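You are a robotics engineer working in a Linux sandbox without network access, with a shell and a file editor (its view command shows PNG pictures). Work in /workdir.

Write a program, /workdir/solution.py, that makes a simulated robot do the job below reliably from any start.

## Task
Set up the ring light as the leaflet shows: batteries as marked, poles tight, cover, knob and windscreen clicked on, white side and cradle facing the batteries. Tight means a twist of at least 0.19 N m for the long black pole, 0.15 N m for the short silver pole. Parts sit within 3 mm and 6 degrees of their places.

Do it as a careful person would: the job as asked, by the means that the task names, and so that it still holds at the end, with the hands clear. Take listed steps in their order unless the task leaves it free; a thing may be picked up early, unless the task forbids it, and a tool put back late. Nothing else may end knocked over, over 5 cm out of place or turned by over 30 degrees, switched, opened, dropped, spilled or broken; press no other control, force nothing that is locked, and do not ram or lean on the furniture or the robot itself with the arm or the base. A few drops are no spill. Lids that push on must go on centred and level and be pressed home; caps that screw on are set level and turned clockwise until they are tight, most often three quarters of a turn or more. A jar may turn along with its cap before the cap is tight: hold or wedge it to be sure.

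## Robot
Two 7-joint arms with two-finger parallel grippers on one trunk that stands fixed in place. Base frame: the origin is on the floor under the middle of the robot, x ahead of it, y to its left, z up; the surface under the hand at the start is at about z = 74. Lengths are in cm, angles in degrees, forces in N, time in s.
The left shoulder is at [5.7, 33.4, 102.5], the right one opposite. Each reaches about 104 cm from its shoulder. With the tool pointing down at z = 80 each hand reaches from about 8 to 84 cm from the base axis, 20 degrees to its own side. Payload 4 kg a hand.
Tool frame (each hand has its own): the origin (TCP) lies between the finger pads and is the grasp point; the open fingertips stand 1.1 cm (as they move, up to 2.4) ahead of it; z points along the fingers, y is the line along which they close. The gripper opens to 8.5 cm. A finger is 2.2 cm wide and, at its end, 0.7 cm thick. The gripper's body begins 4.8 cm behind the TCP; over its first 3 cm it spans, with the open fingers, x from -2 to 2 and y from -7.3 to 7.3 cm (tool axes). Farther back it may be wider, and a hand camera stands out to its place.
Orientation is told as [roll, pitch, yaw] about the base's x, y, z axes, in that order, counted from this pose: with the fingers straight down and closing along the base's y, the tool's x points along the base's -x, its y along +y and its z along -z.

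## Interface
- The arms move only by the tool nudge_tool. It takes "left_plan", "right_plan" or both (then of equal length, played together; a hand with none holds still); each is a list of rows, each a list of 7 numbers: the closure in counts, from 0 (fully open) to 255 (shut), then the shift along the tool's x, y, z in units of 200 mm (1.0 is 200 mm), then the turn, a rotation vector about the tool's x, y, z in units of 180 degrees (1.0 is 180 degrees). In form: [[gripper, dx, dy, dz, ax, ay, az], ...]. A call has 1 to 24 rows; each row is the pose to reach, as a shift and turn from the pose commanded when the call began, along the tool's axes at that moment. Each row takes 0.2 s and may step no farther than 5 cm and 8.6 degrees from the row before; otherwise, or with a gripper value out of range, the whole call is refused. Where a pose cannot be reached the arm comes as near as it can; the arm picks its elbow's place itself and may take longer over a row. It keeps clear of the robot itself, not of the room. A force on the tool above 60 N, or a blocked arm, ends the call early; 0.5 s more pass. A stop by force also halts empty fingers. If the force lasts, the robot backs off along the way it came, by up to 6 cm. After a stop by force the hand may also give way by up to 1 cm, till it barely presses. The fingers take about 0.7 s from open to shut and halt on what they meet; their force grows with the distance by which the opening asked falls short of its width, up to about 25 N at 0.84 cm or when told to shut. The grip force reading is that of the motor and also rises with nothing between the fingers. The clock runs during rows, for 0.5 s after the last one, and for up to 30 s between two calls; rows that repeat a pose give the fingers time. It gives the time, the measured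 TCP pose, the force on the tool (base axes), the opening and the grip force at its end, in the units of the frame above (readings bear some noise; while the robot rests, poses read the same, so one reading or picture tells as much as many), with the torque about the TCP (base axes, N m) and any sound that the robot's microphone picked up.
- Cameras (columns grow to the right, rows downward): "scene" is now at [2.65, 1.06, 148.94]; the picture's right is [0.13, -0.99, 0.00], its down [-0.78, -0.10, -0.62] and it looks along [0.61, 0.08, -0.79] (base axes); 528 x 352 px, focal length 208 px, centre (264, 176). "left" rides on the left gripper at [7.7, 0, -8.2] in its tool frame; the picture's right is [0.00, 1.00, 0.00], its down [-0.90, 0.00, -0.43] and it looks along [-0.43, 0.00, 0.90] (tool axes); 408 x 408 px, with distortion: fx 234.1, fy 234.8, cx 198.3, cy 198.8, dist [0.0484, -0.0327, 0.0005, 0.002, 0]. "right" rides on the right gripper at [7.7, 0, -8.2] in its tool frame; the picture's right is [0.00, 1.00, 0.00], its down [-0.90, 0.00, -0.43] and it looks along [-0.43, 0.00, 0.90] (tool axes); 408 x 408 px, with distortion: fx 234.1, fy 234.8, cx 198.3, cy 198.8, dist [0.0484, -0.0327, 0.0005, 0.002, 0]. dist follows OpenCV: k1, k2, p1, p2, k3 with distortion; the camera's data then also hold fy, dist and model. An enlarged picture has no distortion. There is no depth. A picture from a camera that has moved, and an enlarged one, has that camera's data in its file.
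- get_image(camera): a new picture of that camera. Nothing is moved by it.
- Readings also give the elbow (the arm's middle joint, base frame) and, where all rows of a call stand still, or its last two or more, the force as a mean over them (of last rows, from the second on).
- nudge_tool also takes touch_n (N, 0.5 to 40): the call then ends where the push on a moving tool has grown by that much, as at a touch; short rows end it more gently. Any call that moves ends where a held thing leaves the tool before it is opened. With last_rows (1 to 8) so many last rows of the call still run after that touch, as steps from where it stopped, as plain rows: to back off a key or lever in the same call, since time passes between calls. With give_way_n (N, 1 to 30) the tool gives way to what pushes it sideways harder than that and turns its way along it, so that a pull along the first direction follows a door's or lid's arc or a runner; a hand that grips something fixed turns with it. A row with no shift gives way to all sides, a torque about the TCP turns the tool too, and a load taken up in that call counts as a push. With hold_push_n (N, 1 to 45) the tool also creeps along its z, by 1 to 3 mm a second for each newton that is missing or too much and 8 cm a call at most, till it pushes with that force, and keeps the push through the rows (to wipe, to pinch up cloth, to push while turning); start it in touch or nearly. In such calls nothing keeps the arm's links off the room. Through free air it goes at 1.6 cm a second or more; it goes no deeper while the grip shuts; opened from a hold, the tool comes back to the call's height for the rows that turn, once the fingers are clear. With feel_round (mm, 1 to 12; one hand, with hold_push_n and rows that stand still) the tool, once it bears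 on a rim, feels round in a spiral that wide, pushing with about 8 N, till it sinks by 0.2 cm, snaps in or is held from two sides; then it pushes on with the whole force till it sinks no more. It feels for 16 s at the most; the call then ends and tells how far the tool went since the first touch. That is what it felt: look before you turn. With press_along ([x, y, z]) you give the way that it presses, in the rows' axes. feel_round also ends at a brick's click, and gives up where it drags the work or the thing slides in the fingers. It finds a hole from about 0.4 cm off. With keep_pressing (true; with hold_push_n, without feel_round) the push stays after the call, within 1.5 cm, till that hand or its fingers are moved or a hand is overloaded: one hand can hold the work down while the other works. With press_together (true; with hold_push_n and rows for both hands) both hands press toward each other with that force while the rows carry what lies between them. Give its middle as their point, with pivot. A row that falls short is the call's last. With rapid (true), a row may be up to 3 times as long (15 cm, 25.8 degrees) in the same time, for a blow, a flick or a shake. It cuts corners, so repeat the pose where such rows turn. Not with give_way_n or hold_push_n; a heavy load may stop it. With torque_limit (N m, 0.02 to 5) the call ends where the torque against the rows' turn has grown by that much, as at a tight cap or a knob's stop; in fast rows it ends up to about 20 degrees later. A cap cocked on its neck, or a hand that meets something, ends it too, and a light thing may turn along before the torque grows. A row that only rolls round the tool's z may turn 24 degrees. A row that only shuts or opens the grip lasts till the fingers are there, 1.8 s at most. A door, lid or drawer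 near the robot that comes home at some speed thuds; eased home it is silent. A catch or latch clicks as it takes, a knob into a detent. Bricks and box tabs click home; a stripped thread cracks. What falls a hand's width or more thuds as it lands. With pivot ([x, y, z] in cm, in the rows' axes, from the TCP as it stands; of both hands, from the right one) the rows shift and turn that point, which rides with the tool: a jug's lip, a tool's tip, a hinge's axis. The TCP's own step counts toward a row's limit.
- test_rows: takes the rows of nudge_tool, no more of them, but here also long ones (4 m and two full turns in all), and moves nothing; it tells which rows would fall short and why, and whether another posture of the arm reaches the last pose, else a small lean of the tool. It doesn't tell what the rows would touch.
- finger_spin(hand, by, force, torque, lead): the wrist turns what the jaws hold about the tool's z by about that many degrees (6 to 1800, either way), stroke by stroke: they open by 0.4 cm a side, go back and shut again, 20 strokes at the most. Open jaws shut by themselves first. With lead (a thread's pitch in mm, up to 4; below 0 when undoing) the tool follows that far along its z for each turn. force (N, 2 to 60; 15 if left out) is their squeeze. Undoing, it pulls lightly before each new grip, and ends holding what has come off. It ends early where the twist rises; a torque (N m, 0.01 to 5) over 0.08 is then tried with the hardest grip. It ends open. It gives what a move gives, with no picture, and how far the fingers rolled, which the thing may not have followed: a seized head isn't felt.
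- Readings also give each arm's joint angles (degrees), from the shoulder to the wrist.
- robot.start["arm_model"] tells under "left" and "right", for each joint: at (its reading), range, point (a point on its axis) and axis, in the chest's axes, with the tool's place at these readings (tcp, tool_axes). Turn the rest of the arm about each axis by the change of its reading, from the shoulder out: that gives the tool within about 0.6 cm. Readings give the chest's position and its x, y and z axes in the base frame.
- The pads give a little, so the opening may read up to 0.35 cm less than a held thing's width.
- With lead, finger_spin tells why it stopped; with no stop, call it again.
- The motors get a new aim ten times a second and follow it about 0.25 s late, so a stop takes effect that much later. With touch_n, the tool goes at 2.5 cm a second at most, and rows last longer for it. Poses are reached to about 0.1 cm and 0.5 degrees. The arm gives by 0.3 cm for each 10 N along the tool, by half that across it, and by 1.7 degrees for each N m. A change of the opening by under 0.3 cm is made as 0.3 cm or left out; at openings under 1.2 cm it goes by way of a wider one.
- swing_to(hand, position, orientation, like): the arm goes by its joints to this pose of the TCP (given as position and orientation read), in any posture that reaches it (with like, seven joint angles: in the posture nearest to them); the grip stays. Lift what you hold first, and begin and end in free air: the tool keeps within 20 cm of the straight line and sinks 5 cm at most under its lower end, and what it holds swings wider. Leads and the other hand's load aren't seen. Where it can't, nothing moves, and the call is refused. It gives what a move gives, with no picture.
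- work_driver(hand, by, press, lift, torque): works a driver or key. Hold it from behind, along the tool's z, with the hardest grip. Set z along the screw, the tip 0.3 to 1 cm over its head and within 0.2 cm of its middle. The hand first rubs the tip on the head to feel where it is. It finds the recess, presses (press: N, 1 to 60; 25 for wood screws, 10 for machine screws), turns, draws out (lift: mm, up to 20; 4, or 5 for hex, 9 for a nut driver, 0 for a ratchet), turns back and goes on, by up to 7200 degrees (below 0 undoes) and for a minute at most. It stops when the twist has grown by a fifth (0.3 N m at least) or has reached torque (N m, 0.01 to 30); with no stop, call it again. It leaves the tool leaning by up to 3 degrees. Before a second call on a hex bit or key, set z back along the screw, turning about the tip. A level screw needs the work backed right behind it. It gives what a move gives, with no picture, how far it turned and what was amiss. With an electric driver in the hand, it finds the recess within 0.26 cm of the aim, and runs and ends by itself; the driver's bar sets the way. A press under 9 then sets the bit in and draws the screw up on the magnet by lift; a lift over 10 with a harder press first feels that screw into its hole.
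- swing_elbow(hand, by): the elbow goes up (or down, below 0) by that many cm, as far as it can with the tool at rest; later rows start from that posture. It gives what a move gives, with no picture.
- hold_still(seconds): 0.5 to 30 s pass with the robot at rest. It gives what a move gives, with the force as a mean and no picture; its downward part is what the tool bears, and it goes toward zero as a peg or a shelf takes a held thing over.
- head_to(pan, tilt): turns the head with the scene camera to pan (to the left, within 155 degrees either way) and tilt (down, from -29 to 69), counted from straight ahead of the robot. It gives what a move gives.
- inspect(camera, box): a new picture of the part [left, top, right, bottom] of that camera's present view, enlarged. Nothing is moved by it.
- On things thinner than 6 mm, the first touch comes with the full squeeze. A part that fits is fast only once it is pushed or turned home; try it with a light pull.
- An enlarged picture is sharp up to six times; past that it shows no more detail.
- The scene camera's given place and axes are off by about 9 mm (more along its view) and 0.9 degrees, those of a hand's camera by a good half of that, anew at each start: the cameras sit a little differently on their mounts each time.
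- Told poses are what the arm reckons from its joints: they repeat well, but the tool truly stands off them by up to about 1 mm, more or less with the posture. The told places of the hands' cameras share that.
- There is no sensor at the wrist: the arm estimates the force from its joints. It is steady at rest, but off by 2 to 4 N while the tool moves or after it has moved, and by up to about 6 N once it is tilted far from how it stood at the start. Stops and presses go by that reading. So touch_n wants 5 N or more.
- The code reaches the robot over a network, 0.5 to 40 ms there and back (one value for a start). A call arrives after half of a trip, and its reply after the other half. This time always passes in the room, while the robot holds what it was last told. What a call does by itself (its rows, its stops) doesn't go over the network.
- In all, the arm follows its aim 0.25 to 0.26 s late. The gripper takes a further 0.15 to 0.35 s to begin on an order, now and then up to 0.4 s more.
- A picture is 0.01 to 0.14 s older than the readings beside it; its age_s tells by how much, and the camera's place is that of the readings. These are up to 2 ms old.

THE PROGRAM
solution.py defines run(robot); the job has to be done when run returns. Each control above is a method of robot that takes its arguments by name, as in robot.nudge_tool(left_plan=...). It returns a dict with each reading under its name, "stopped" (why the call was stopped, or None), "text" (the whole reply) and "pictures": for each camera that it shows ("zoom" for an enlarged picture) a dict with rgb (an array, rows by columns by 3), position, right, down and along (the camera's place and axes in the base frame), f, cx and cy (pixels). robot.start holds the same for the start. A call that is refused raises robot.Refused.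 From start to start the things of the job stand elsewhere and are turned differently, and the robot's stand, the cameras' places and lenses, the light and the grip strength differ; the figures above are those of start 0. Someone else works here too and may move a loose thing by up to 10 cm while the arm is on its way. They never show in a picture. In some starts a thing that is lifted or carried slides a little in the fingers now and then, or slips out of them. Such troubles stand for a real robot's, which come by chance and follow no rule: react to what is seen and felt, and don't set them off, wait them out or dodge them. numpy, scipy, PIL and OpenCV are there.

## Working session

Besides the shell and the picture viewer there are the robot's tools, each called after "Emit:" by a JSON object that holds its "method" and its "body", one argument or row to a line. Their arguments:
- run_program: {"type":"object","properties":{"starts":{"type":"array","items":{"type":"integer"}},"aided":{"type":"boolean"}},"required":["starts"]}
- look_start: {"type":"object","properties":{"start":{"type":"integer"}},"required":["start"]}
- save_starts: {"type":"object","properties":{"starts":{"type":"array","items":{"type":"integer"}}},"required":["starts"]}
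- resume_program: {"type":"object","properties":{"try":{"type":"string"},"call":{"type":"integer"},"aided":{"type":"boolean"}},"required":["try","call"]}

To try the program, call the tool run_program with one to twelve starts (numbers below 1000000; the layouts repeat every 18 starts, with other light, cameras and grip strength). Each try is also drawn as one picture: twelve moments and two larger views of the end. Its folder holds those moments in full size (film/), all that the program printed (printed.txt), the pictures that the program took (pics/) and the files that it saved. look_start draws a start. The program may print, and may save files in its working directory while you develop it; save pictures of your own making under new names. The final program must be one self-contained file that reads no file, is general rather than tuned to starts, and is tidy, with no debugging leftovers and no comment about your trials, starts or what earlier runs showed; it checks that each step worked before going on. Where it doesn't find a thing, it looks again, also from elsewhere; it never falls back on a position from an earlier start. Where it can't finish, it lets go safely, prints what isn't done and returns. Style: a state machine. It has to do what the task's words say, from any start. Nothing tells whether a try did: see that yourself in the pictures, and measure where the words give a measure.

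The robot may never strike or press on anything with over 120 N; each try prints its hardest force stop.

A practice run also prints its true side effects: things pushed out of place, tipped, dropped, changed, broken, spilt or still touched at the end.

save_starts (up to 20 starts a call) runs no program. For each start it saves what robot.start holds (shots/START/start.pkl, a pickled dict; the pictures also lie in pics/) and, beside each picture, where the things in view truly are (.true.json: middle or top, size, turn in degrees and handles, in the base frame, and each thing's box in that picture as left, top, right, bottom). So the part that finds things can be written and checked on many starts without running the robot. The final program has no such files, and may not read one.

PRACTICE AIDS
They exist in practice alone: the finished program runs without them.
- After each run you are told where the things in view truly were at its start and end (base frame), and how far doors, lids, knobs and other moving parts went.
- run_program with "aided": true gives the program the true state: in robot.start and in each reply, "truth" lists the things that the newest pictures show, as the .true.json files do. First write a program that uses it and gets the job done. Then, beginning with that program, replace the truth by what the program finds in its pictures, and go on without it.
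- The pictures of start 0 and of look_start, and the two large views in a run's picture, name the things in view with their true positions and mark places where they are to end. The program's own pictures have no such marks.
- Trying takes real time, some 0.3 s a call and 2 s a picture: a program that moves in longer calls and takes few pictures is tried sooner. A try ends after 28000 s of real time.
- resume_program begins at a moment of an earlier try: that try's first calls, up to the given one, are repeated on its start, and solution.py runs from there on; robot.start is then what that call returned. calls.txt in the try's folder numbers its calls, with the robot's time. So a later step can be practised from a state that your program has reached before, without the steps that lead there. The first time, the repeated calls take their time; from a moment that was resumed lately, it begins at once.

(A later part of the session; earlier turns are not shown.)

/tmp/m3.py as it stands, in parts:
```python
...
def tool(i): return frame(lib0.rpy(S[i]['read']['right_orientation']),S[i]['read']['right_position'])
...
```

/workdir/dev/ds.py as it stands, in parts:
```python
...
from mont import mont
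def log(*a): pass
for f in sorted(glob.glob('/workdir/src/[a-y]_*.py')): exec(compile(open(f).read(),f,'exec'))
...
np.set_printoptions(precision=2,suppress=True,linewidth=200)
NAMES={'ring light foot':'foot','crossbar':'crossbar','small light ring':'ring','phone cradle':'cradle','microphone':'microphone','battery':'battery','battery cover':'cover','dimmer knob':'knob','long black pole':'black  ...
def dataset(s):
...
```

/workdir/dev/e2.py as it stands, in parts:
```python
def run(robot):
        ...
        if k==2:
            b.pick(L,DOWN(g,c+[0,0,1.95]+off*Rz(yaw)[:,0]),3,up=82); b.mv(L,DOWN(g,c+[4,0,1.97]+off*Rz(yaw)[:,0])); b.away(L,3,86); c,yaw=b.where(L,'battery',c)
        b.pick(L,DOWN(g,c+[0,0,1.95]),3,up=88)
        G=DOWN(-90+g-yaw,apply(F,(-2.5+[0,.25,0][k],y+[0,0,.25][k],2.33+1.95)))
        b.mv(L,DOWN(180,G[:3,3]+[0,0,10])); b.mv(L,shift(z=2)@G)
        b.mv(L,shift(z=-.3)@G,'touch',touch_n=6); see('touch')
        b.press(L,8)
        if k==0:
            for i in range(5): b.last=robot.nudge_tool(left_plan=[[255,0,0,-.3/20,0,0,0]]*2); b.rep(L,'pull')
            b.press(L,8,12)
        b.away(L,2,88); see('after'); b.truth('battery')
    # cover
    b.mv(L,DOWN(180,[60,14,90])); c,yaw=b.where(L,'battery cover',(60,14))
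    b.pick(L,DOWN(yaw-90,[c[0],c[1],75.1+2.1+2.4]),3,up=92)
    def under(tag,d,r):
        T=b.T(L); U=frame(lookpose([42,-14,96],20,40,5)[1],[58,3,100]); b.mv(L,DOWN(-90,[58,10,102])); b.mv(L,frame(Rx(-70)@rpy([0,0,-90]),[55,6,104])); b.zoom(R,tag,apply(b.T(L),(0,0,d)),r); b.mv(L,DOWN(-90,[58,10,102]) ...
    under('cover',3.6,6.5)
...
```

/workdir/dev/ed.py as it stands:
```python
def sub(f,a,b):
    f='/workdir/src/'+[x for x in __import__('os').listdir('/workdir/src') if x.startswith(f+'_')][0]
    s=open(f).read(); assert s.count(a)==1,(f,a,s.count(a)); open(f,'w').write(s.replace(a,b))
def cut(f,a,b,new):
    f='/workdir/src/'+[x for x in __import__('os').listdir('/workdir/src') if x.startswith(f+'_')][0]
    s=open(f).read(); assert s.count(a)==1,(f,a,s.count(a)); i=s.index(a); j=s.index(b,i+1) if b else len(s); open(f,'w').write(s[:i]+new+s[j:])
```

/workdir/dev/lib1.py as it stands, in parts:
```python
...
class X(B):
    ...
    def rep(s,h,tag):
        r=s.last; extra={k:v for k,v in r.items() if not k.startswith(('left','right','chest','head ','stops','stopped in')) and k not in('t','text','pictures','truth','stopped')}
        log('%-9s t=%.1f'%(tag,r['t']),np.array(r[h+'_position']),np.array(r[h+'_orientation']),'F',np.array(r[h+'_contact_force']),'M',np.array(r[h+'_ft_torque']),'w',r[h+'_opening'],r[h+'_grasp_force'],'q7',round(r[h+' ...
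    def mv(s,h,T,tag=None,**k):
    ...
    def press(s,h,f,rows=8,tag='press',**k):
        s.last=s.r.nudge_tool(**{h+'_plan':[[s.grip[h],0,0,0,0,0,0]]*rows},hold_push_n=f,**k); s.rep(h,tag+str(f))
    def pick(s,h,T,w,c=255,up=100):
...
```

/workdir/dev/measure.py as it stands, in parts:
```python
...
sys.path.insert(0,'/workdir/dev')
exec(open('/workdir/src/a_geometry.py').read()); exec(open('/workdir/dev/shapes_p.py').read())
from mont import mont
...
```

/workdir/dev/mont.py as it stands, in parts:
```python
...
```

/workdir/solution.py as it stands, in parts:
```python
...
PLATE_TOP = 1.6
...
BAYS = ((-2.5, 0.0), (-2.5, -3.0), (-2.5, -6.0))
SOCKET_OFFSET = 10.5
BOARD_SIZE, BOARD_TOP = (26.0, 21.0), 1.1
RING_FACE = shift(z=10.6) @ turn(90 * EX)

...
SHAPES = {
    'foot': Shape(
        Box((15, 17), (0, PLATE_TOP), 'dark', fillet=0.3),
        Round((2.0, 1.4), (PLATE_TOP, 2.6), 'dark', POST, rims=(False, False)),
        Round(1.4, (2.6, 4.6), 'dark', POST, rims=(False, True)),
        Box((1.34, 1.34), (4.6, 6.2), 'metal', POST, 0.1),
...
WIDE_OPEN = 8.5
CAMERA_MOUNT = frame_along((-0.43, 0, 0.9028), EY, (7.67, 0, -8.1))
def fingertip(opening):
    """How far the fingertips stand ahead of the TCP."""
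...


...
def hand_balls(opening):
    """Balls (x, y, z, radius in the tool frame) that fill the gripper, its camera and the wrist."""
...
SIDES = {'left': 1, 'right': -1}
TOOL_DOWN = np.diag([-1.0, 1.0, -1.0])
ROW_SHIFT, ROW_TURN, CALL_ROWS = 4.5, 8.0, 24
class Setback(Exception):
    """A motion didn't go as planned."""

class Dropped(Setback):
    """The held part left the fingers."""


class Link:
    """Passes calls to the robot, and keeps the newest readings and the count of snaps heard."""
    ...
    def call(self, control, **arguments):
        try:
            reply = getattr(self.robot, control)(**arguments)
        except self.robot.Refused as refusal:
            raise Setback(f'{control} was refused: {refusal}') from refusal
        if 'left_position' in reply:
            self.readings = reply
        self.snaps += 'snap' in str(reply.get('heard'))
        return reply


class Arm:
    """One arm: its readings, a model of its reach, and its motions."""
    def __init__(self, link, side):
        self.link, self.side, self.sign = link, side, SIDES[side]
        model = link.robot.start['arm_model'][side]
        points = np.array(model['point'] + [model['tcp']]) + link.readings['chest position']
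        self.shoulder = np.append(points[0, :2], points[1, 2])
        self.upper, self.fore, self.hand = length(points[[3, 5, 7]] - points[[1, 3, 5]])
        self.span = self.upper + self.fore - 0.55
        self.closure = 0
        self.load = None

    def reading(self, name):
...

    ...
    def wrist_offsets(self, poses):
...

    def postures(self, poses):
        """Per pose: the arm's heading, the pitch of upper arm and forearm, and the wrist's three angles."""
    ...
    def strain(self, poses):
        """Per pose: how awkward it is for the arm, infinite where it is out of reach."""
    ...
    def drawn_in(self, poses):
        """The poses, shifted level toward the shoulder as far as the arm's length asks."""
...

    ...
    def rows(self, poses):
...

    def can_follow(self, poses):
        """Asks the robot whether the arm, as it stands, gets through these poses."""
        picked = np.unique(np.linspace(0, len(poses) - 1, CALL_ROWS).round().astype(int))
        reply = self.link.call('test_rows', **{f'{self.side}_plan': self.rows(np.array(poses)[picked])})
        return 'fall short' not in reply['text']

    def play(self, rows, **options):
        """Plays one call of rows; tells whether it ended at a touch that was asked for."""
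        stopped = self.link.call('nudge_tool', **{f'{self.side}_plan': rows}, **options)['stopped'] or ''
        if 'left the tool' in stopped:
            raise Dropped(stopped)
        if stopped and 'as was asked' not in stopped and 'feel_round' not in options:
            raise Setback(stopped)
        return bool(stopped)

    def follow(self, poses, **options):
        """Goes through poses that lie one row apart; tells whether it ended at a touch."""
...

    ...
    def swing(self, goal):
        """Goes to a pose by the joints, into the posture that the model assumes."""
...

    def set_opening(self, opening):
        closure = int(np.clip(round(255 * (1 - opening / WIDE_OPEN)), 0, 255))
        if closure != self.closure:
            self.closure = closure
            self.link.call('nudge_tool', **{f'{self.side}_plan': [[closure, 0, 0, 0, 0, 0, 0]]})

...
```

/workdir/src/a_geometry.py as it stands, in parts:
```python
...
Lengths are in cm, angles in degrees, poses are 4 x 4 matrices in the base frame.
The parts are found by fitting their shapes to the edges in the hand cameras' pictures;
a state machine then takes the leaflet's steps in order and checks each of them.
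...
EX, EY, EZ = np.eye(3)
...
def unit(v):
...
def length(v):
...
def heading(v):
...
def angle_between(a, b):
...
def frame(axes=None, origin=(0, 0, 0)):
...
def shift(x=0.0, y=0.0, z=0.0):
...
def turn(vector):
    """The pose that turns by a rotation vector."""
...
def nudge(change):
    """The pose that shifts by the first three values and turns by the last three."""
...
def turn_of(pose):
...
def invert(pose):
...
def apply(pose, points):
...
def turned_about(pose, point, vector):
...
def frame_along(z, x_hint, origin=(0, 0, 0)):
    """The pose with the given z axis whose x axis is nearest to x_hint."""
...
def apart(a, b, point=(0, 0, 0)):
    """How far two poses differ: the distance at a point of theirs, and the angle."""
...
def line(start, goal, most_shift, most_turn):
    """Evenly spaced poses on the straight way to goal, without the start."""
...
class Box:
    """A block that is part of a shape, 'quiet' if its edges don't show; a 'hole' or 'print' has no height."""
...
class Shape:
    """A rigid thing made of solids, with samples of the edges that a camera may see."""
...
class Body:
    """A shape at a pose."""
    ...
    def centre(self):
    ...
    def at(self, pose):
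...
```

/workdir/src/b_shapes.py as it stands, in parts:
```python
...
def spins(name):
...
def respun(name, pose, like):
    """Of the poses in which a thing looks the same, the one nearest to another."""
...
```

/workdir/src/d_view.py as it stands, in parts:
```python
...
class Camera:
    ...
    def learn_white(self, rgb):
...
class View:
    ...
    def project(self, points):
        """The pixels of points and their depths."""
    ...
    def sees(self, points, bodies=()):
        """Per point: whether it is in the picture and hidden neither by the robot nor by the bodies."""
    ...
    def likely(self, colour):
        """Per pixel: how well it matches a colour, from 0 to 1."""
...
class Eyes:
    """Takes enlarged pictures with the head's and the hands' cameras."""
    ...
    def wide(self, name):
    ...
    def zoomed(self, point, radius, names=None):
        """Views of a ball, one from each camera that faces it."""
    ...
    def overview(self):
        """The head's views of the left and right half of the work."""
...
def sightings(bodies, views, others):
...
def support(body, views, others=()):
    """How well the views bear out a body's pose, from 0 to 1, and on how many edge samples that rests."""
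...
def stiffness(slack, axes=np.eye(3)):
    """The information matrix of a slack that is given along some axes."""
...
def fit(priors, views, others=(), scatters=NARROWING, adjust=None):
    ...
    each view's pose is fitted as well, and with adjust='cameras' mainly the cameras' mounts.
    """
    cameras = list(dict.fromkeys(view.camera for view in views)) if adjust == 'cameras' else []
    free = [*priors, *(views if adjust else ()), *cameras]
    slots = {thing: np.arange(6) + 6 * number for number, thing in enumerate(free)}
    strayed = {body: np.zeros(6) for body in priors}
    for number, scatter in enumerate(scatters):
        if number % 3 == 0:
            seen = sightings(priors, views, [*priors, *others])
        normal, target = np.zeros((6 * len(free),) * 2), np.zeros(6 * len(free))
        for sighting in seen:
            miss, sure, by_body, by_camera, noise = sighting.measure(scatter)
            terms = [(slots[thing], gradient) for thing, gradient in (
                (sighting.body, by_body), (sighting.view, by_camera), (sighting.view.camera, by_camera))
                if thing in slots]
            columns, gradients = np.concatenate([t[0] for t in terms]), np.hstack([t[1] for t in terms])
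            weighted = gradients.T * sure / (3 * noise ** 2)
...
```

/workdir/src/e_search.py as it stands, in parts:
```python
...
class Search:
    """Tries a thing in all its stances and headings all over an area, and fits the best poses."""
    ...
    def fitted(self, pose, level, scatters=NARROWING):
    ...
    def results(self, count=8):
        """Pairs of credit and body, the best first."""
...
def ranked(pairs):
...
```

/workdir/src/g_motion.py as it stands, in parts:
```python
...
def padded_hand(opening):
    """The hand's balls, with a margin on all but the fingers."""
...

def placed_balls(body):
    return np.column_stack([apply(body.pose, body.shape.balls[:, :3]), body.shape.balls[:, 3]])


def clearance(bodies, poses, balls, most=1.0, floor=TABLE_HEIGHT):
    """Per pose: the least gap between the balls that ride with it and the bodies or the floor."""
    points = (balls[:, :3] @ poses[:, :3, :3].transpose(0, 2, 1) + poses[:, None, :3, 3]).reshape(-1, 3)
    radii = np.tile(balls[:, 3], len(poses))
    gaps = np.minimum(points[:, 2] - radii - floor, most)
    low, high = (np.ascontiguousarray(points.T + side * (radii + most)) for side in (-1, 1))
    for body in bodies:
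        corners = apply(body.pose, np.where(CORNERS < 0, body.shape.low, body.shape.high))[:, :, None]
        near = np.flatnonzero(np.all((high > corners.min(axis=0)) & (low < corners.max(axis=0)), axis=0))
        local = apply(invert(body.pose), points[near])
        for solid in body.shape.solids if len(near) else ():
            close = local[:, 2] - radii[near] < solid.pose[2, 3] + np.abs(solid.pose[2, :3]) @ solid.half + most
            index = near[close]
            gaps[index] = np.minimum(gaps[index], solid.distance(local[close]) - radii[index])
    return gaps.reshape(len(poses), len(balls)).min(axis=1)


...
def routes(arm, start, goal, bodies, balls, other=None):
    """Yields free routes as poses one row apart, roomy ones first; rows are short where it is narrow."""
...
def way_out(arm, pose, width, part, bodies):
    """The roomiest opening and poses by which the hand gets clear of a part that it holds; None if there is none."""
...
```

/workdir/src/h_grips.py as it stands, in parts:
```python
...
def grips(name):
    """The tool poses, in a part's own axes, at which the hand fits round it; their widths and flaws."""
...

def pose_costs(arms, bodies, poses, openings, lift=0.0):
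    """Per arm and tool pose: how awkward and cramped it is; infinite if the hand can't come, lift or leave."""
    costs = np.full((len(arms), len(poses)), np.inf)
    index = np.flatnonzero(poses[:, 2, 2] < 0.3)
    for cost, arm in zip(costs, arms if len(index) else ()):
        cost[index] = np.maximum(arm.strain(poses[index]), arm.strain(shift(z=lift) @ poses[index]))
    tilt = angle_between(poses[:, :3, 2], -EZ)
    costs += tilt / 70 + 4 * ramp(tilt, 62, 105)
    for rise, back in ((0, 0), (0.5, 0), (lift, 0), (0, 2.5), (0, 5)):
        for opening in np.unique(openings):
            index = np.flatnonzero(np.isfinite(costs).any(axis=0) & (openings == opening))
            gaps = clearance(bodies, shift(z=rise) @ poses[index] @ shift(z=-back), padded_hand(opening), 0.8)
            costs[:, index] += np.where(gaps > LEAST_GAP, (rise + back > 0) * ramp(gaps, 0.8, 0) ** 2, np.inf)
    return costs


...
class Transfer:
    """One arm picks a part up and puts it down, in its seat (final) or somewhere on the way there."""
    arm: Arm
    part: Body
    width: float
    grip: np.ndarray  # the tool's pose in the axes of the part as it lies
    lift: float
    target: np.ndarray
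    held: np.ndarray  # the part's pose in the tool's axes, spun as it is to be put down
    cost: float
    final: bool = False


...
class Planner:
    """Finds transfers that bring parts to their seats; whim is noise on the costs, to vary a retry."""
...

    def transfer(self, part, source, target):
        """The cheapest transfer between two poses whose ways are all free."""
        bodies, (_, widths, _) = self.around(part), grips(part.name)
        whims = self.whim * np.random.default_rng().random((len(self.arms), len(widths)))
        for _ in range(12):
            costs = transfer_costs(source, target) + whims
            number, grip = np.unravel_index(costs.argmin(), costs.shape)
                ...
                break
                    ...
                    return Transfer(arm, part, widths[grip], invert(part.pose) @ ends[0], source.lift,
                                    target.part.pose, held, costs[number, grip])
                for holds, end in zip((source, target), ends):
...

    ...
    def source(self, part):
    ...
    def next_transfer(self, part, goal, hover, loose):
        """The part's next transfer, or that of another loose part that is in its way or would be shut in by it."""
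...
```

```bash
cd /workdir && cat > src/f_scene.py <<'EOF'


# ----------------------------------------------------------------------------- keeping track of things

# The things are looked for in this order: what is found hides no later thing's edges by mistake.
KIT = ('foot', 'board', 'board', 'ring', 'cradle', 'crossbar', 'cover', 'windscreen', 'knob',
       'battery', 'battery', 'battery', 'black pole', 'microphone', 'silver pole')
DRAB = ('crossbar', 'black pole', 'microphone', 'silver pole')
MICROPHONE_PEG = Shape(SHAPES['microphone'].solids[-1])
STILL_THERE = 0.22
SNUG = (0.06, 0.06, 0.04, 0.7, 0.7, 2.5)
PINCHED = (0.4, 0.04, 0.4, 1.0, 8.0, 1.5)


def least_credit(name):
    return 0.42 if name in DRAB else 0.3


def rolled(body, views, others):
    """A microphone's pose, turned about its axis so that the square peg fits the views."""
    def backing(pose):
        return support(Body('peg', MICROPHONE_PEG, pose), views, [*others, body.at(pose)])[0]

    if body.name != 'microphone':
        return body.pose
    best = body.at(max((body.pose @ turn(angle * EZ) for angle in range(-45, 45, 5)), key=backing))
    fit({best: stiffness((0.05, 0.05, 0.05, 0.3, 0.3, 5), best.pose[:3, :3])}, views, others, NARROWING[-3:])
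    return best.pose


class Scene:
    """Where the things are, as last seen; a thing that isn't found has no pose."""

    def __init__(self):
        self.things = [Body(name, SHAPES[name]) for name in KIT]
        self.foot, self.fixtures = self.things[0], []
        self.mounted, self.skews = {}, {}
        self.polarity = {step: 0.0 for step in STEPS if step.name == 'battery'}

    @property
    def found(self):
        return [thing for thing in self.things if thing.pose is not None]

    @property
    def missing(self):
        return [thing for thing in self.things if thing.pose is None]

    @property
    def loose(self):
        return [thing for thing in self.found if thing.name not in SUPPORTS and thing not in self.mounted.values()]

    def named(self, *names):
        return [body for body in self.around() if body.name in names]

    def around(self, part=None):
        """Everything that is known to be in the way, apart from one part."""
        return [body for body in (*self.found, *self.fixtures) if body is not part]

    def seat(self, step):
        """The pose in which a step's part belongs."""
        for earlier, part in self.mounted.items():
            if earlier.name == step.parent:
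                return part.pose @ invert(earlier.seat) @ step.seat
        pose = self.foot.pose @ step.seat
        if self.polarity.get(step, 0) < 0:
            return turned_about(pose, apply(pose, SHAPES[step.name].centre), 180 * EZ)
        return pose

    def mount(self, step, part):
        self.mounted[step] = part
        self.note_skews([step])

    def note_skews(self, steps):
        """Keeps how far mounted parts are turned in their seats, and centres all of them there."""
        for step, part in self.mounted.items():
            seat = self.seat(step)
            if step in steps and step.name in SYMMETRY:
                self.skews[step] = turn_of(invert(seat) @ respun(part.name, part.pose, seat))[2]
            part.pose = seat @ turn(self.skews.get(step, 0) * EZ)

    def forget(self, thing):
        for lost in (thing, *(self.mounted.values() if thing is self.foot else ())):
            lost.pose = None

    def review(self, views):
        """Forgets the things that are seen to be gone from their places; tells whether there were none."""
        count = len(self.found)
        for thing in [*self.named(*SUPPORTS), *self.loose]:
            others = self.around(thing)
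            backing, samples = support(thing, views, others)
            log('    review', thing.name, round(backing, 2), samples, quiet=backing > 0.35 or samples < 30)  # dev
            if samples >= 30 and backing < STILL_THERE:
                nudged = thing.at(thing.pose)
                fit({nudged: stiffness(LEVEL)}, views, others, NARROWING[1:])
                if support(nudged, views, others)[0] < least_credit(thing.name):
                    log('  LOST', thing.name)  # dev
                    self.forget(thing)
        return len(self.found) == count

    def take_stock(self, views):
        """Finds what is missing, and learns from the foot and boards how the cameras sit."""
        for view in views:
            view.camera.learn_white(view.rgb)
        self.review(views)
        for thing in self.things:
            if thing.pose is None and thing not in self.mounted.values():
                self.adopt(thing, Search(thing.name, views, self.found).results(), views)
                if thing.name in SUPPORTS:
                    self.calibrate(views, (0.7, 0.6, 0.5, 0.4, *NARROWING))
        self.calibrate(views, NARROWING)
        self.place_fixtures(views)
        if self.foot.pose is not None:
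            self.read_bays(views)

    def adopt(self, thing, results, views):
        """Gives a thing the best of the poses found for it; tells whether that was good enough."""
        credit, best = ranked([(0, None), *results])[0]
        log('  adopt', thing.name, np.array([r[0] for r in results[:5]]), best and describe(best))  # dev
        if credit < least_credit(thing.name):
            self.forget(thing)
            return False
        pose = rolled(best, views, self.around(thing))
        thing.pose = pose if thing.pose is None else respun(thing.name, pose, thing.pose)
        return True

    def calibrate(self, views, scatters):
        supports = self.named(*SUPPORTS)
        if supports:
            fit({body: stiffness(LEVEL) for body in supports}, views, self.found, scatters, 'cameras')
        if self.foot in supports:
            self.note_skews([])

    def place_fixtures(self, views):
        """Finds which board bears the holders and which the racks, and bars the room behind the work."""
        boards, self.fixtures = self.named('board'), []
        for name in ('holders', 'racks')[:len(boards)]:
            options = [(Body(name, SHAPES[name], board.pose @ spin), board) for board in boards for spin in spins('board')]
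            fixture, board = max(options, key=lambda option: support(option[0], views, self.found)[0])
            self.fixtures.append(fixture)
            boards.remove(board)
        back = max((placed_balls(thing)[:, 0].max() + (8 if thing.name == 'board' else 3) for thing in self.found),
                   default=WORK_AREA[1][0])
        self.fixtures.append(Body('behind', Shape(Box((40, 160), (0, 12), 'any')), shift(back + 20, 0, TABLE_HEIGHT)))

    def read_bays(self, views):
        """Adds up, for each empty bay, how clearly its mark is orange toward the foot's +x."""
        for step in self.polarity.keys() - self.mounted.keys():
            along = np.array([-2.0, -1.6, -1.2, 1.2, 1.6, 2.0])
            middle = apply(step.seat, SHAPES['battery'].centre) * (1, 1, 0) + PLATE_TOP * EZ
            points = apply(self.foot.pose, middle + np.outer(along, EX))
            for view in views:
                tint = view.at(view.likely('orange') - view.likely('green'), view.project(points)[0])
                self.polarity[step] += np.sum(tint * np.sign(along) * view.sees(points, self.found))
        log('  polarity', np.array(list(self.polarity.values())))  # dev

    def relocate(self, part, views):
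        """Finds a loose part anew, close to where it is thought to be; tells whether it is there."""
        reach = 2.5 + part.shape.radius / 4
        search = Search(part.name, views, [thing for thing in self.found if thing is not part],
                        (part.centre[:2] - reach, part.centre[:2] + reach))
        stayed = [search.fitted(part.pose, level) for level in (True, False)]
        return self.adopt(part, [(1.08 * credit, body) for credit, body in stayed] + search.results(5), views)

    def measure_assembly(self, views):
        """Fits the foot and what is mounted on it; tells whether they are still there."""
        fit({self.foot: stiffness((0.3, 0.3, 0.005, 0.02, 0.02, 2))}, views, self.found)
        self.note_skews([])
        parts = list(self.mounted.values())
        if parts:
            fit({part: stiffness(SNUG) for part in parts}, views, self.found)
            self.note_skews(self.mounted)
        backing, samples = np.transpose([support(body, views, self.found) for body in (self.foot, *parts)])
        log('    assembly', describe(self.foot), backing, samples.astype(int), np.array(list(self.skews.values())))  # dev
        return backing @ samples >= STILL_THERE * samples.sum()

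    def measure(self, part, tie, views, anchors):
        """Fits a part while each view is matched to the anchors, so that it is placed well relative to them."""
        fit({part: tie, **{anchor: stiffness(FIXED) for anchor in anchors}}, views, self.found, NARROWING[1:], 'views')
        return support(part, views, self.found)[0]

    def measure_held(self, part, tool, views, anchors):
        """Fits a part that may have slid or turned between the fingers; tells how well the views bear it out."""
        tie, others, options = stiffness(PINCHED, tool[:3, :3]), self.around(part), []
        slips = [np.zeros(6)] + [size * np.array(way) for size in (-2, -1, 1, 2) for way in (
            (0.7, 0, 0, 0, 0, 0), (0, 0, 0.7, 0, 0, 0), (0, 0, 0, 0, min(15, 60 / part.shape.radius), 0))]
        for slip in slips:
            guess = part.at(tool @ nudge(slip) @ invert(tool) @ part.pose)
            fit({guess: tie}, views, others)
            distance, angle = apart(guess.pose, part.pose, part.shape.centre)
            options.append((support(guess, views, others)[0] - 0.04 * distance - 0.002 * angle, guess))
        first = options[0][0]  # dev
        part.pose = ranked(options)[0][1].pose
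        log('    slips %.2f best %.2f' % (first, ranked(options)[0][0]))  # dev
        return self.measure(part, tie, views, anchors)
EOF
python - <<'EOF'
exec(open('/workdir/dev/ed.py').read())
cut('g','def placed_balls(body):','def clearance(','')
s=open('/workdir/src/a_geometry.py').read()
s+='''

def placed_balls(body):
    return np.column_stack([apply(body.pose, body.shape.balls[:, :3]), body.shape.balls[:, 3]])
'''
open('/workdir/src/a_geometry.py','w').write(s)
sub('d','seen = sightings(priors, views, [*priors, *others])','seen = sightings(priors, views, dict.fromkeys([*priors, *others]))')
cut('c','    def set_opening(self, opening):',None,'''    def unwind(self):
        """Rolls the hand back to the middle of its range."""
        roll = self.postures(self.pose[None])[0, 5]
        self.follow([self.pose @ turn(angle * EZ) for angle in np.linspace(0, -roll, int(abs(roll) / 7.5) + 2)[1:]])

    def still_rows(self, count):
        return [[self.closure, 0, 0, 0, 0, 0, 0]] * count

    def set_opening(self, opening):
        closure = int(np.clip(round(255 * (1 - opening / WIDE_OPEN)), 0, 255))
        if closure != self.closure:
            self.closure = closure
            self.link.call('nudge_tool', **{f'{self.side}_plan': self.still_rows(1)})

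    def tare(self):
        """Notes what the force reads in free air."""
        self.idle_force = self.reading('contact_force')[2]

    @property
    def bearing(self):
        """How hard the tool presses down."""
        return self.reading('contact_force')[2] - self.idle_force

    def creep(self, goal, touch=7.0):
        """Goes slowly toward a pose until something really is in the way; tells how far short it stayed."""
        for _ in range(3):
            before = self.pose
            if not self.move(goal, 0.3, touch_n=touch) or apart(before, self.pose)[0] < 0.2:
                break
            if apart(goal, self.pose)[0] < 0.8:
                break
        return apart(goal, self.pose)[0]

    def press(self, force, **options):
        """Presses straight down, then eases off."""
        self.play(self.still_rows(8), hold_push_n=float(np.clip(force + self.idle_force, 1, 45)),
                  press_along=(-self.pose[2, :3]).tolist(), **options)
        for _ in range(4):
            if self.bearing < 5:
                break
            self.play(self.rows([shift(z=min(0.04 * self.bearing, 1.2)) @ self.pose]))

    def screw(self, twist):
        """Turns what lies between the fingers clockwise; tells whether it got as tight as asked."""
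        for _ in range(5):
            stopped = self.link.call('finger_spin', hand=self.side, by=1500, force=15, torque=twist,
                                     lead=THREAD_LEAD)['stopped']
            self.closure = int(round(255 * (1 - self.opening / WIDE_OPEN)))
            if stopped:
                return 'twist' in stopped
        return False
''')
sub('c','''        self.closure = 0
        self.load = None
''','''        self.closure, self.idle_force = 0, 0.0
''')
sub('b','SOCKET_OFFSET = 10.5\n','SOCKET_OFFSET = 10.5\nTHREAD_LEAD = 1.25\n')
EOF
cat > src/i_job.py <<'EOF'


# ----------------------------------------------------------------------------- the job

# For the left hand's camera: where it is, what it looks at, and to which side of the hand it stands.
LOOKOUTS = (((62, 44, 109), (62, 22, 74), EY), ((78, 28, 110), (63, 26, 74), EX),
            ((69, 12, 110), (54, 8, 74), EX), ((56, 6, 109), (62, 26, 74), -EY))
PARKED = ((38, 48, 114), (64, -4, 84), (-0.4, 1, 0))
# How far the lookouts are shifted on each round of a search.
ROUNDS = ((0, 0, 0), (-14, 12, 2), (3, -7, 3))
HOVER, FIRST_LOOK = 0.8, 1.2
SOFT_OPENING = 3.1
MOST_SETBACKS, MOST_MOVES = 8, 10

State = enum.Enum('State', 'SURVEY CHOOSE DRAW_NEAR APPROACH GRIP CARRY ALIGN LOWER RELEASE CHECK '
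                           'CLICK SCREW RECOVER FINISH')


class Job:
    """The state machine: each state is a method that returns the next state, or raises a Setback."""

    def __init__(self, robot):
        self.link = Link(robot)
        self.arms = {side: Arm(self.link, side) for side in SIDES}
        self.eyes, self.scene = Eyes(self.link, self.arms), Scene()
        self.state, self.done = State.SURVEY, []
        self.transfer, self.origin, self.holding = None, None, False
        self.setbacks = self.moves = self.replans = self.snaps = 0

    @property
    def step(self):
        return next((step for step in STEPS if step not in self.done), None)

    def run(self):
        while self.state:
            checkpoint(self)  # dev
            try:
                self.state = getattr(self, self.state.name.lower())()
            except Setback as setback:
                print(f'{self.state.name.lower()}, {self.step.name if self.step else "at the end"}: {setback}')
                self.setbacks += 1
                self.state = State.RECOVER if self.setbacks < MOST_SETBACKS + 3 else None
        undone = [step.name for step in STEPS if step not in self.done]
        print('Not done: ' + ', '.join(undone) if undone else 'The ring light is set up.')

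    # Getting about

    def lookout(self, arm, place, offset=(0, 0, 0)):
        """The tool pose for a camera place that is told for the left hand."""
        mirror = np.array([1, arm.sign, 1])
        eye, target = ((np.add(point, offset) * mirror + self.eyes.gaze[1] * EY) for point in place[:2])
        along = unit(target - eye)
        camera = frame_along(along, np.cross(along, mirror * place[2]), eye)
        return arm.drawn_in((camera @ invert(CAMERA_MOUNT))[None])[0]

    def other(self, arm):
        return next(other for other in self.arms.values() if other is not arm)

    def travel(self, arm, goal):
        """Takes a hand, with what it holds, along a free route to a pose."""
        if np.all(np.less(apart(arm.pose, goal), (0.2, 1))):
            return
        balls, load = padded_hand(round(arm.opening, 1)), None
        if self.holding and arm is self.transfer.arm:
            load = self.transfer.part
            balls = np.vstack([balls, placed_balls(load.at(self.transfer.held))])
        free = routes(arm, arm.pose, goal, self.scene.around(load), balls, self.other(arm))
        route = next(filter(arm.can_follow, itertools.islice(free, 8)), None)
        if route is None:
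            raise Setback('there is no free route')
        arm.follow(route)
        if apart(arm.pose, route[-1])[0] > 0.6:
            raise Setback('the arm fell short')

    def park(self, arm):
        self.travel(arm, self.lookout(arm, PARKED))

    def reset(self, arm):
        """Lifts a hand straight up and swings it to its parking place, into the usual posture."""
        raised = shift(z=max(108 - arm.pose[2, 3], 0)) @ arm.pose
        arm.follow(arm.drawn_in(line(arm.pose, raised, 2.0, ROW_TURN)))
        arm.swing(self.lookout(arm, PARKED))

    def come_before(self, arm, pose, width, part):
        """Brings the open hand to where its way to a grip begins."""
        entry = way_out(arm, pose, width, part, self.scene.around(part))
        if not entry:
            raise Setback(f'the hand has no room at the {part.name}')
        self.park(self.other(arm))
        arm.set_opening(entry[0])
        self.travel(arm, entry[1][-1])
        arm.tare()

    def leave(self, arm, width, part):
        """Opens the hand and takes it clear of a part."""
        straight_back = (width + 0.9, [arm.pose @ shift(z=-4)])
        opening, way = way_out(arm, arm.pose, width, part, self.scene.around(part)) or straight_back
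        arm.set_opening(opening)
        arm.follow(arm.drawn_in(line(arm.pose, way[-1], 0.7, ROW_TURN)))

    def planner(self):
        return Planner(list(self.arms.values()), self.scene.around(), 0.7 * min(self.setbacks, 4))

    def look_at(self, part):
        return self.eyes.zoomed(part.centre, part.shape.radius + 3.5)

    def complete(self):
        self.done.append(self.step)
        self.setbacks = self.moves = 0
        return State.CHOOSE

    # The states

    def survey(self):
        """Looks over the table from many sides, and from yet others while something is missing."""
        views = []
        for arm in self.arms.values():
            if self.scene.found:
                self.park(arm)
            else:
                views.append(self.eyes.wide(arm.side))
                self.reset(arm)
        for offset in ROUNDS:
            for arm in self.arms.values():
                poses = np.array([self.lookout(arm, place, offset) for place in LOOKOUTS])
                roomy = clearance(self.scene.around(), poses, padded_hand(WIDE_OPEN), 3.0) > 2
                for pose in (*poses[roomy & np.isfinite(arm.strain(poses))], self.lookout(arm, PARKED)):
                    self.travel(arm, pose)
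                    views.append(self.eyes.wide(arm.side))
            self.scene.take_stock(views + self.eyes.overview())
            if not self.scene.missing:
                break
        return State.CHOOSE

    def choose(self):
        """Decides what comes next for the leaflet's present step."""
        step, scene = self.step, self.scene
        if not step or self.setbacks >= MOST_SETBACKS or self.moves >= MOST_MOVES:
            return State.FINISH
        if not self.replans and not scene.review(self.eyes.overview()):
            return State.SURVEY
        parts = [part for part in scene.loose if part.name == step.name]
        if scene.foot.pose is None or not parts and step not in scene.mounted:
            self.setbacks += 3
            raise Setback('not found: ' + ', '.join(thing.name for thing in scene.missing))
        if step in scene.mounted:
            return State.SCREW if step.twist else State.CLICK
        planner = self.planner()
        if not self.done and not self.moves and planner.foot_shift(scene.foot) is not None:
            return State.DRAW_NEAR
        parts.sort(key=lambda part: planner.source(part).costs.min())
        plans = (planner.next_transfer(part, scene.seat(step), step.depth + HOVER, scene.loose) for part in parts)
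        self.transfer = next(filter(None, plans), None)
        if not self.transfer:
            raise Setback('no grip was found')
        log('  plan', describe(self.transfer))  # dev
        return State.APPROACH

    def draw_near(self):
        """Slides the foot, by its post, to where the hands can screw the poles on."""
        foot, planner = self.scene.foot, self.planner()
        self.moves += 1
        way, (poses, widths, flaws) = planner.foot_shift(foot), grips('foot')
        arm, pose = planner.handiest(foot, foot.pose @ poses, widths[0], flaws)
        self.come_before(arm, pose, widths[0], foot)
        self.watch_assembly(self.look_at(foot))
        if arm.creep(pose) > 0.4:
            raise Setback('the hand met something')
        arm.set_opening(0)
        arm.move(shift(*way) @ arm.pose, 0.4)
        foot.pose = shift(*way) @ foot.pose
        self.leave(arm, widths[0], foot)
        self.scene.forget(foot)
        return State.SURVEY

    def approach(self):
        """Comes close to the part and looks whether it still lies as the plan assumed."""
        move = self.transfer
        planned = move.part.pose @ move.grip
        self.come_before(move.arm, planned, move.width, move.part)
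        if not self.scene.relocate(move.part, self.look_at(move.part)):
            raise Setback(f'the {move.part.name} is not where it was')
        distance, angle = apart(planned, move.part.pose @ move.grip)
        log('  moved %.2f %.1f' % (distance, angle))  # dev
        fits = self.planner().has_grip(move.arm, move.part, move.part.pose @ move.grip, move.width)
        if distance < 0.5 + 0.5 * self.replans and angle < 5 + 5 * self.replans and fits:
            self.replans = 0
            return State.GRIP
        self.replans += 1
        if self.replans > 4:
            raise Setback(f'the {move.part.name} is not seen clearly')
        return State.CHOOSE

    def grip(self):
        """Closes the hand on the part and lifts it a little."""
        move, arm = self.transfer, self.transfer.arm
        pose = move.part.pose @ move.grip
        self.come_before(arm, pose, move.width, move.part)
        if arm.creep(pose) > 0.45:
            raise Setback('the hand met something')
        arm.set_opening(SOFT_OPENING if move.part.name == 'windscreen' else 0)
        if abs(arm.opening - move.width) > 0.5:
            raise Setback(f'the fingers missed the {move.part.name}')
        self.holding, self.origin, self.moves = True, pose @ move.held, self.moves + 1
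        move.held = invert(arm.pose) @ self.origin
        arm.move(shift(z=move.lift) @ arm.pose, 0.5)
        return State.CARRY

    def carry(self):
        """Takes the part to a little above its place."""
        move = self.transfer
        self.travel(move.arm, shift(z=move.hover + FIRST_LOOK) @ move.target @ invert(move.held))
        return State.ALIGN

    def watch_assembly(self, views):
        if not self.scene.measure_assembly(views):
            self.scene.forget(self.scene.foot)
            raise Setback('the foot is not where it was')

    def anchors(self):
        """The things relative to which the carried part is to be placed."""
        if self.transfer.final:
            return [self.scene.foot, *self.scene.mounted.values()]
        return self.scene.named('board', 'holders')

    def align(self):
        """Sees how the part lies in the hand and where its place is, till it hangs straight above it."""
        move, arm, part = self.transfer, self.transfer.arm, self.transfer.part
        for look in range(4):
            part.pose = arm.pose @ move.held
            views = self.eyes.zoomed(part.centre - move.hover / 2 * EZ, part.shape.radius + 4)
            if move.final:
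                self.watch_assembly(views)
                move.target = self.scene.seat(self.step)
            backing = self.scene.measure_held(part, arm.pose, views, self.anchors())
            log('    held', round(backing, 2), describe(part), 'in hand', pose_text(invert(arm.pose) @ part.pose @ invert(move.held)), 'views', *[v.offset for v in views])  # dev
            if backing < STILL_THERE:
                raise Setback(f'the {part.name} is not seen in the hand')
            move.held = invert(arm.pose) @ respun(part.name, part.pose, move.target)
            if not self.planner().has_grip(arm, part, move.target @ invert(move.held), move.width, -0.35):
                raise Setback(f'the {part.name} has slid too far in the fingers')
            above = shift(z=move.hover) @ move.target @ invert(move.held)
            distance, angle = apart(arm.pose, above)
            log('  align %.2f %.1f' % (distance, angle), above[:3, 3] - arm.pose[:3, 3])  # dev
            arm.move(above, 0.5)
            if distance < 0.12 and angle < 1.5 or not (move.final or part.name in HOLDERS):
                break
        arm.tare()
        return State.LOWER

    def height(self):
        """How far the held part stands above its place."""
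        move = self.transfer
        return (move.part.at(move.arm.pose @ move.held).centre - move.part.at(move.target).centre)[2]

    def lower(self):
        """Lowers the part into its place, feeling for the way in if it stops on a rim."""
        move, arm, step = self.transfer, self.transfer.arm, self.step
        self.snaps = self.link.snaps
        arm.creep(shift(z=-0.3) @ move.target @ invert(move.held))
        log('  height %.2f' % self.height())  # dev
        if not (move.final or move.part.name in HOLDERS):
            return State.RELEASE
        allowed = 0.75 if move.final and step.twist else 0.4
        arm.press(7)
        log('  height %.2f' % self.height())  # dev
        if self.height() > allowed:
            arm.press(10, feel_round=4)
            log('  FELT height %.2f' % self.height())  # dev
        if self.height() > allowed:
            arm.move(shift(z=move.hover - self.height()) @ arm.pose, 0.5)
            raise Jammed(f'the {move.part.name} does not go in')
        if move.final and step.click and self.link.snaps == self.snaps:
            arm.press(step.click)
            log('  height %.2f' % self.height(), self.link.snaps - self.snaps)  # dev
        return State.RELEASE

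    def release(self):
        move = self.transfer
        move.part.pose, self.holding = move.target, False
        self.leave(move.arm, move.width, move.part)
        return State.CHECK if move.final else State.CHOOSE

    def is_seated(self, part, rise=0.0):
        """Looks whether a part sits in the present step's seat, or that much above it."""
        views = self.look_at(part)
        self.watch_assembly(views)
        part.pose = seat = shift(z=rise) @ self.scene.seat(self.step)
        anchors = [body for body in (self.scene.foot, *self.scene.mounted.values()) if body is not part]
        backing = self.scene.measure(part, stiffness((0.3, 0.3, 0.3, 3, 3, 5)), views, anchors)
        distance, angle = apart(seat, respun(part.name, part.pose, seat))
        log('  seated? %.2f %.2f %.1f' % (backing, distance, angle), pose_text(invert(seat) @ part.pose), describe(part))  # dev
        return backing > STILL_THERE and distance < 0.28 + rise / 2 and angle < 4.5 + 10 * rise

    def check(self):
        """Looks whether the part has stayed in its seat."""
        step, part = self.step, self.transfer.part
        if not self.is_seated(part, 0.35 if step.twist else 0):
            raise Setback(f'the {part.name} is not in its seat')
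        self.scene.mount(step, part)
        if step.twist:
            return State.SCREW
        return State.CLICK if step.click and self.link.snaps == self.snaps else self.complete()

    def click(self):
        """Presses a part home with the shut fingers."""
        part = self.scene.mounted[self.step]
        top = np.append(part.centre[:2], (placed_balls(part) @ (0, 0, 1, 1)).max())
        poses = np.array([frame(TOOL_DOWN, top) @ spin @ turn(tilt * EY) @ shift(z=-fingertip(0))
                          for spin in spins('hand') for tilt in (0, -15, 15, -30, 30)])
        arm, pose = self.planner().handiest(part, poses, 0)
        self.come_before(arm, pose, 0, part)
        arm.creep(shift(z=-0.2) @ pose)
        arm.press(self.step.click * (1.1 + 0.1 * self.setbacks))
        self.leave(arm, 0, part)
        if not self.is_seated(part):
            del self.scene.mounted[self.step]
            raise Setback(f'the {part.name} is not in its seat')
        if self.link.snaps == self.snaps and self.setbacks < 2:
            raise Setback('no click was heard')
        return self.complete()

    def screw(self):
        """Takes a pole from above and turns it until it is tight."""
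        part = self.scene.mounted[self.step]
        point, _, width, _ = PINCHES[part.name][0]
        arm, pose = self.planner().handiest(part, screwing_poses(part), width)
        self.come_before(arm, pose, width, part)
        self.watch_assembly(self.look_at(part))
        if arm.creep(frame(pose[:3, :3], apply(part.pose, point))) > 0.45:
            raise Setback('the hand met something')
        arm.set_opening(0)
        twist = float(np.clip(0.0105 * arm.reading('grasp_force'), self.step.twist + 0.05, 0.34))
        tight = abs(arm.opening - width) < 0.5 and arm.screw(twist)
        self.leave(arm, width, part)
        arm.unwind()
        if not (self.is_seated(part) and tight):
            raise Setback(f'the {part.name} is not screwed home')
        return self.complete()

    def recover(self):
        """Puts back what the hand holds, gets the hands clear and looks anew."""
        move, self.replans = self.transfer, 0
        if self.holding and abs(move.arm.opening - move.width) < 0.5 and move.target is not self.origin:
            move.target, move.hover, move.final = self.origin, move.lift, False
            return State.CARRY
        for arm in self.arms.values():
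            if apart(arm.pose, self.lookout(arm, PARKED))[0] > 1:
                if self.holding and arm is move.arm and arm.opening > 0.3:
                    arm.creep(shift(z=TABLE_HEIGHT + 2.5 - arm.pose[2, 3]) @ arm.pose)
                self.holding = False
                arm.set_opening(arm.opening + 0.9)
                arm.follow(arm.drawn_in(line(arm.pose, arm.pose @ shift(z=-4), 0.7, ROW_TURN)))
                self.reset(arm)
        if move and move.part in self.scene.loose:
            self.scene.forget(move.part)
        return State.SURVEY if self.setbacks < MOST_SETBACKS else State.FINISH

    def finish(self):
        for arm in self.arms.values():
            self.park(arm)


def run(robot):
    Job(robot).run()
EOF
python - <<'EOF'
exec(open('/workdir/dev/ed.py').read())
sub('c','''class Dropped(Setback):
    """The held part left the fingers."""
''','''class Jammed(Setback):
    """The held part doesn't go into its place."""
''')
sub('c','''        if 'left the tool' in stopped:
            raise Dropped(stopped)
        if stopped and 'as was asked' not in stopped and 'feel_round' not in options:''','''        if 'left the tool' in stopped or stopped and 'as was asked' not in stopped and 'feel_round' not in options:''')
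sub('h','''    target: np.ndarray
    held''','''    target: np.ndarray
    hover: float
    held''')
sub('h','target.part.pose, held, costs[number, grip])','target.part.pose, target.lift, held, costs[number, grip])')
sub('h','''    def transfer(self, part, source, target):''','''    def has_grip(self, arm, part, pose, width, least_gap=-0.1):
        """Whether the hand can be at a pose round a part."""
        gap = clearance(self.around(part), pose[None], hand_balls(width + 0.5))[0]
        log('    has_grip gap %.2f' % gap, arm.strain(pose[None]))  # dev
        return gap > least_gap and apart(arm.drawn_in(pose[None])[0], pose)[0] < 0.35

    def handiest(self, part, poses, width, flaws=0.0):
        """The arm and, of some tool poses at a part, the one that is the least trouble."""
        bodies = self.around(part)
        costs = pose_costs(self.arms, bodies, poses, np.full(len(poses), width + 0.6)) + flaws
        costs += self.whim * np.random.default_rng().random(costs.shape)
        for number, index in np.argwhere(np.isfinite(costs))[np.argsort(costs[np.isfinite(costs)])][:20]:
            if way_out(self.arms[number], poses[index], width, part, bodies):
                return self.arms[number], poses[index]
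        raise Setback(f'neither hand gets to the {part.name}')

    def foot_shift(self, foot):
        """The way by which the foot has to be drawn nearer for a hand to get above its poles; None if not at all."""
        top = next(step for step in reversed(STEPS) if step.twist)
        pose = shift(z=0.6) @ screwing_poses(Body(top.name, SHAPES[top.name], foot.pose @ top.seat))[0]
        options = []
        for distance, angle in itertools.product(np.arange(0, 12, 0.5), range(-30, 31, 10)):
            way = -distance * turn(angle * EZ)[:3, 0]
            if min(length(arm.wrist_offsets(shift(*way) @ pose)) - arm.span for arm in self.arms) < -min(distance, 0.3):
                poses = line(foot.pose, shift(*way) @ foot.pose, 1.0, ROW_TURN)
                gap = clearance(self.around(foot), poses, foot.shape.balls, 0.5, floor=0).min()
                options.append((3 * gap * (distance > 0) - distance, way))
        way = ranked(options)[0][1] if options else -12 * EX
        return way if way.any() else None

    def transfer(self, part, source, target):''')
sub('h','''def pose_costs(''','''def screwing_poses(pole):
    return frame(TOOL_DOWN, apply(pole.pose, PINCHES[pole.name][0][0])) @ spins(pole.name)


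def pose_costs(''')
EOF
cat > dev/harness.py <<'EOF'


# ---- development harness
import os, pickle, time, glob, traceback, sys, copy
np.set_printoptions(precision=2, suppress=True, linewidth=220)
cv2.setNumThreads(1)
_NAMES={'ring light foot':'foot','crossbar':'crossbar','small light ring':'ring','phone cradle':'cradle','microphone':'microphone','battery':'battery','battery cover':'cover','dimmer knob':'knob','long black pole':'black pole','short silver pole':'silver pole','foam windscreen':'windscreen','battery parts board':'board','ring parts board':'board'}
class _D: file=None; calls=0; truth=[]; t=0; t0=time.time(); pics=0; stop=None; job=None
def log(*a,quiet=False):
    if not quiet: print(*a,file=_D.file or sys.stdout,flush=True)
def pose_text(p): return '%s %s'%(p[:3,3].round(2),turn_of(p).round(1))
def describe(b):
    if hasattr(b,'grip'):
        T=b; pick=T.part.pose@T.grip; put=T.target@invert(T.held)
        return '%s %s final=%s cost %.1f w %.1f tilt %.0f>%.0f grip %s pick %s put %s'%(T.part.name,T.arm.side,T.final,T.cost,T.width,angle_between(pick[:3,2],-EZ),angle_between(put[:3,2],-EZ),T.grip[:3,3],pick[:3,3],put[:3,3])
    s='%s yaw %.1f tilt %.1f'%(b.centre,heading(b.pose[:,2 if abs(b.pose[2,2])<.7 else 0]),angle_between(b.pose[:3,2],EZ))
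    c=[t for t in _D.truth if _NAMES.get(t['name'])==b.name]
    if c:
        t=min(c,key=lambda t:length(t['centre']-b.centre)); s+=' | err %s yaw %d tilt %d'%(b.centre-t['centre'],t['yaw'],t['tilt'])
    return s
class _Proxy:
    def __init__(s,robot): s._r=robot; s.Refused=robot.Refused; s.start=robot.start
    def __getattr__(s,name):
        def call(**k):
            _D.calls+=1
            try: r=getattr(s._r,name)(**k)
            except s.Refused as e: log('      #%d REFUSED'%_D.calls,name,e); raise
            if name=='inspect':
                new=r.get('truth') or []
                if r.get('t',0)-_D.t>.01 or _D.moved: _D.truth=[]
                _D.moved=False; _D.t=r.get('t',0)+5; _D.truth+=new
                c=dict(r['pictures']['zoom']); c['rgb']=cv2.imencode('.png',c['rgb'])[1]
                pickle.dump((k['camera'],c,_plain(_D.job.link.readings),new),open('rec/v%04d.pkl'%_D.calls,'wb'))
            elif name=='test_rows':
                if 'fall short' in r['text']: log('      #%d test'%_D.calls,r['text'][:200])
            else:
                _D.moved=True
                h=k.get('hand') or ('left' if 'left_plan' in k else 'right'); o={a:(round(b,2) if isinstance(b,float) else b) for a,b in k.items() if a in('touch_n','hold_push_n','feel_round','torque')}
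                log('      #%d %s %s%s t=%.0f'%(_D.calls,name[:5],h[0],len(k.get(h+'_plan','')) or '',r['t']),o or '',np.array(r[h+'_position']),'F',np.array(r[h+'_contact_force']),'w',r[h+'_opening'],r[h+'_grasp_force'],r.get('heard') or '',r.get('fingers rolled') or '',(r['stopped'] or '').replace('the force on the tool changed by as much as was asked','TOUCH|').split('|')[0][:150])
            return r
        return call
_D.moved=True
def _plain(r): return {k:v for k,v in r.items() if k not in('pictures','text','truth')}
class _Pk(pickle.Pickler):
    def persistent_id(s,o):
        if isinstance(o,_Proxy): return ('robot',)
        if isinstance(o,Step): return ('step',[x is o for x in STEPS].index(True))
        if isinstance(o,State): return ('state',o.name)
        if isinstance(o,Shape):
            for k,v in SHAPES.items():
                if v is o: return ('shape',k)
        if isinstance(o,type) and globals().get(o.__name__) is o: return ('class',o.__name__)
class _Up(pickle.Unpickler):
    def persistent_load(s,p):
        return s.robot if p[0]=='robot' else STEPS[p[1]] if p[0]=='step' else State[p[1]] if p[0]=='state' else SHAPES[p[1]] if p[0]=='shape' else globals()[p[1]]
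def load_job(f,robot=None):
    u=_Up(open(f,'rb')); u.robot=robot; return u.load()
def checkpoint(job):
    log('%s %s call %d t=%.0f real %.0f'%(job.state.name,job.step and job.step.name,_D.calls,job.link.readings['t'],time.time()-_D.t0))
    job.link.readings=_plain(job.link.readings)
    for l in job.eyes.lenses.values(): l['rgb']=np.zeros(l['rgb'].shape[:2]+(0,))
    _Pk(open('rec/s%04d_%s.pkl'%(_D.calls,job.state.name),'wb')).dump(job)
    if os.path.exists('/workdir/STOP') or os.path.exists('STOP') or STOP_AT and len(job.done)>=STOP_AT or job.setbacks>=QUIT_AT and job.state==State.RECOVER: raise KeyboardInterrupt
_print=print
def print(*a,**k):
    _print(*a,**k)
    if 'file' not in k and _D.file: log('!!',*a)
def run(robot):
    _D.file=open('log.txt','w'); _D.t0=time.time(); os.makedirs('rec',exist_ok=True); proxy=_Proxy(robot)
    if robot.start['t']>1:
        f=RESUME; job=load_job(f,proxy); _D.calls=int(os.path.basename(f)[1:5])
        log('resume',f,job.link.readings['t'],robot.start['t'])
        if 'left_position' in robot.start: job.link.readings=robot.start
    else: job=Job(proxy)
    _D.job=job
    try: job.run()
    except KeyboardInterrupt: print('halted',len(job.done))
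    except Exception: log(traceback.format_exc()); print('CRASH',traceback.format_exc()[-400:])
    log('END real %.0f'%(time.time()-_D.t0))
EOF
cat > dev/build.sh <<'EOF'
#!/bin/bash
# build.sh [final] | [STOP_AT QUIT_AT RESUME]
cd /workdir
if [ "$1" = final ]; then cat src/*.py | grep -v '# dev$' > solution.py
else (cat src/*.py dev/harness.py; echo "STOP_AT=${1:-0}; QUIT_AT=${2:-99}; RESUME='$3'") > solution.py; fi
python -c "import ast;ast.parse(open('solution.py').read())"; wc -l solution.py
EOF
chmod +x dev/build.sh; sed -i 's/^def log(\*a): pass/def log(*a,**k): pass/' dev/ds.py; dev/build.sh 0 3 && python -c "import solution"
```

```text
2227 solution.py
```

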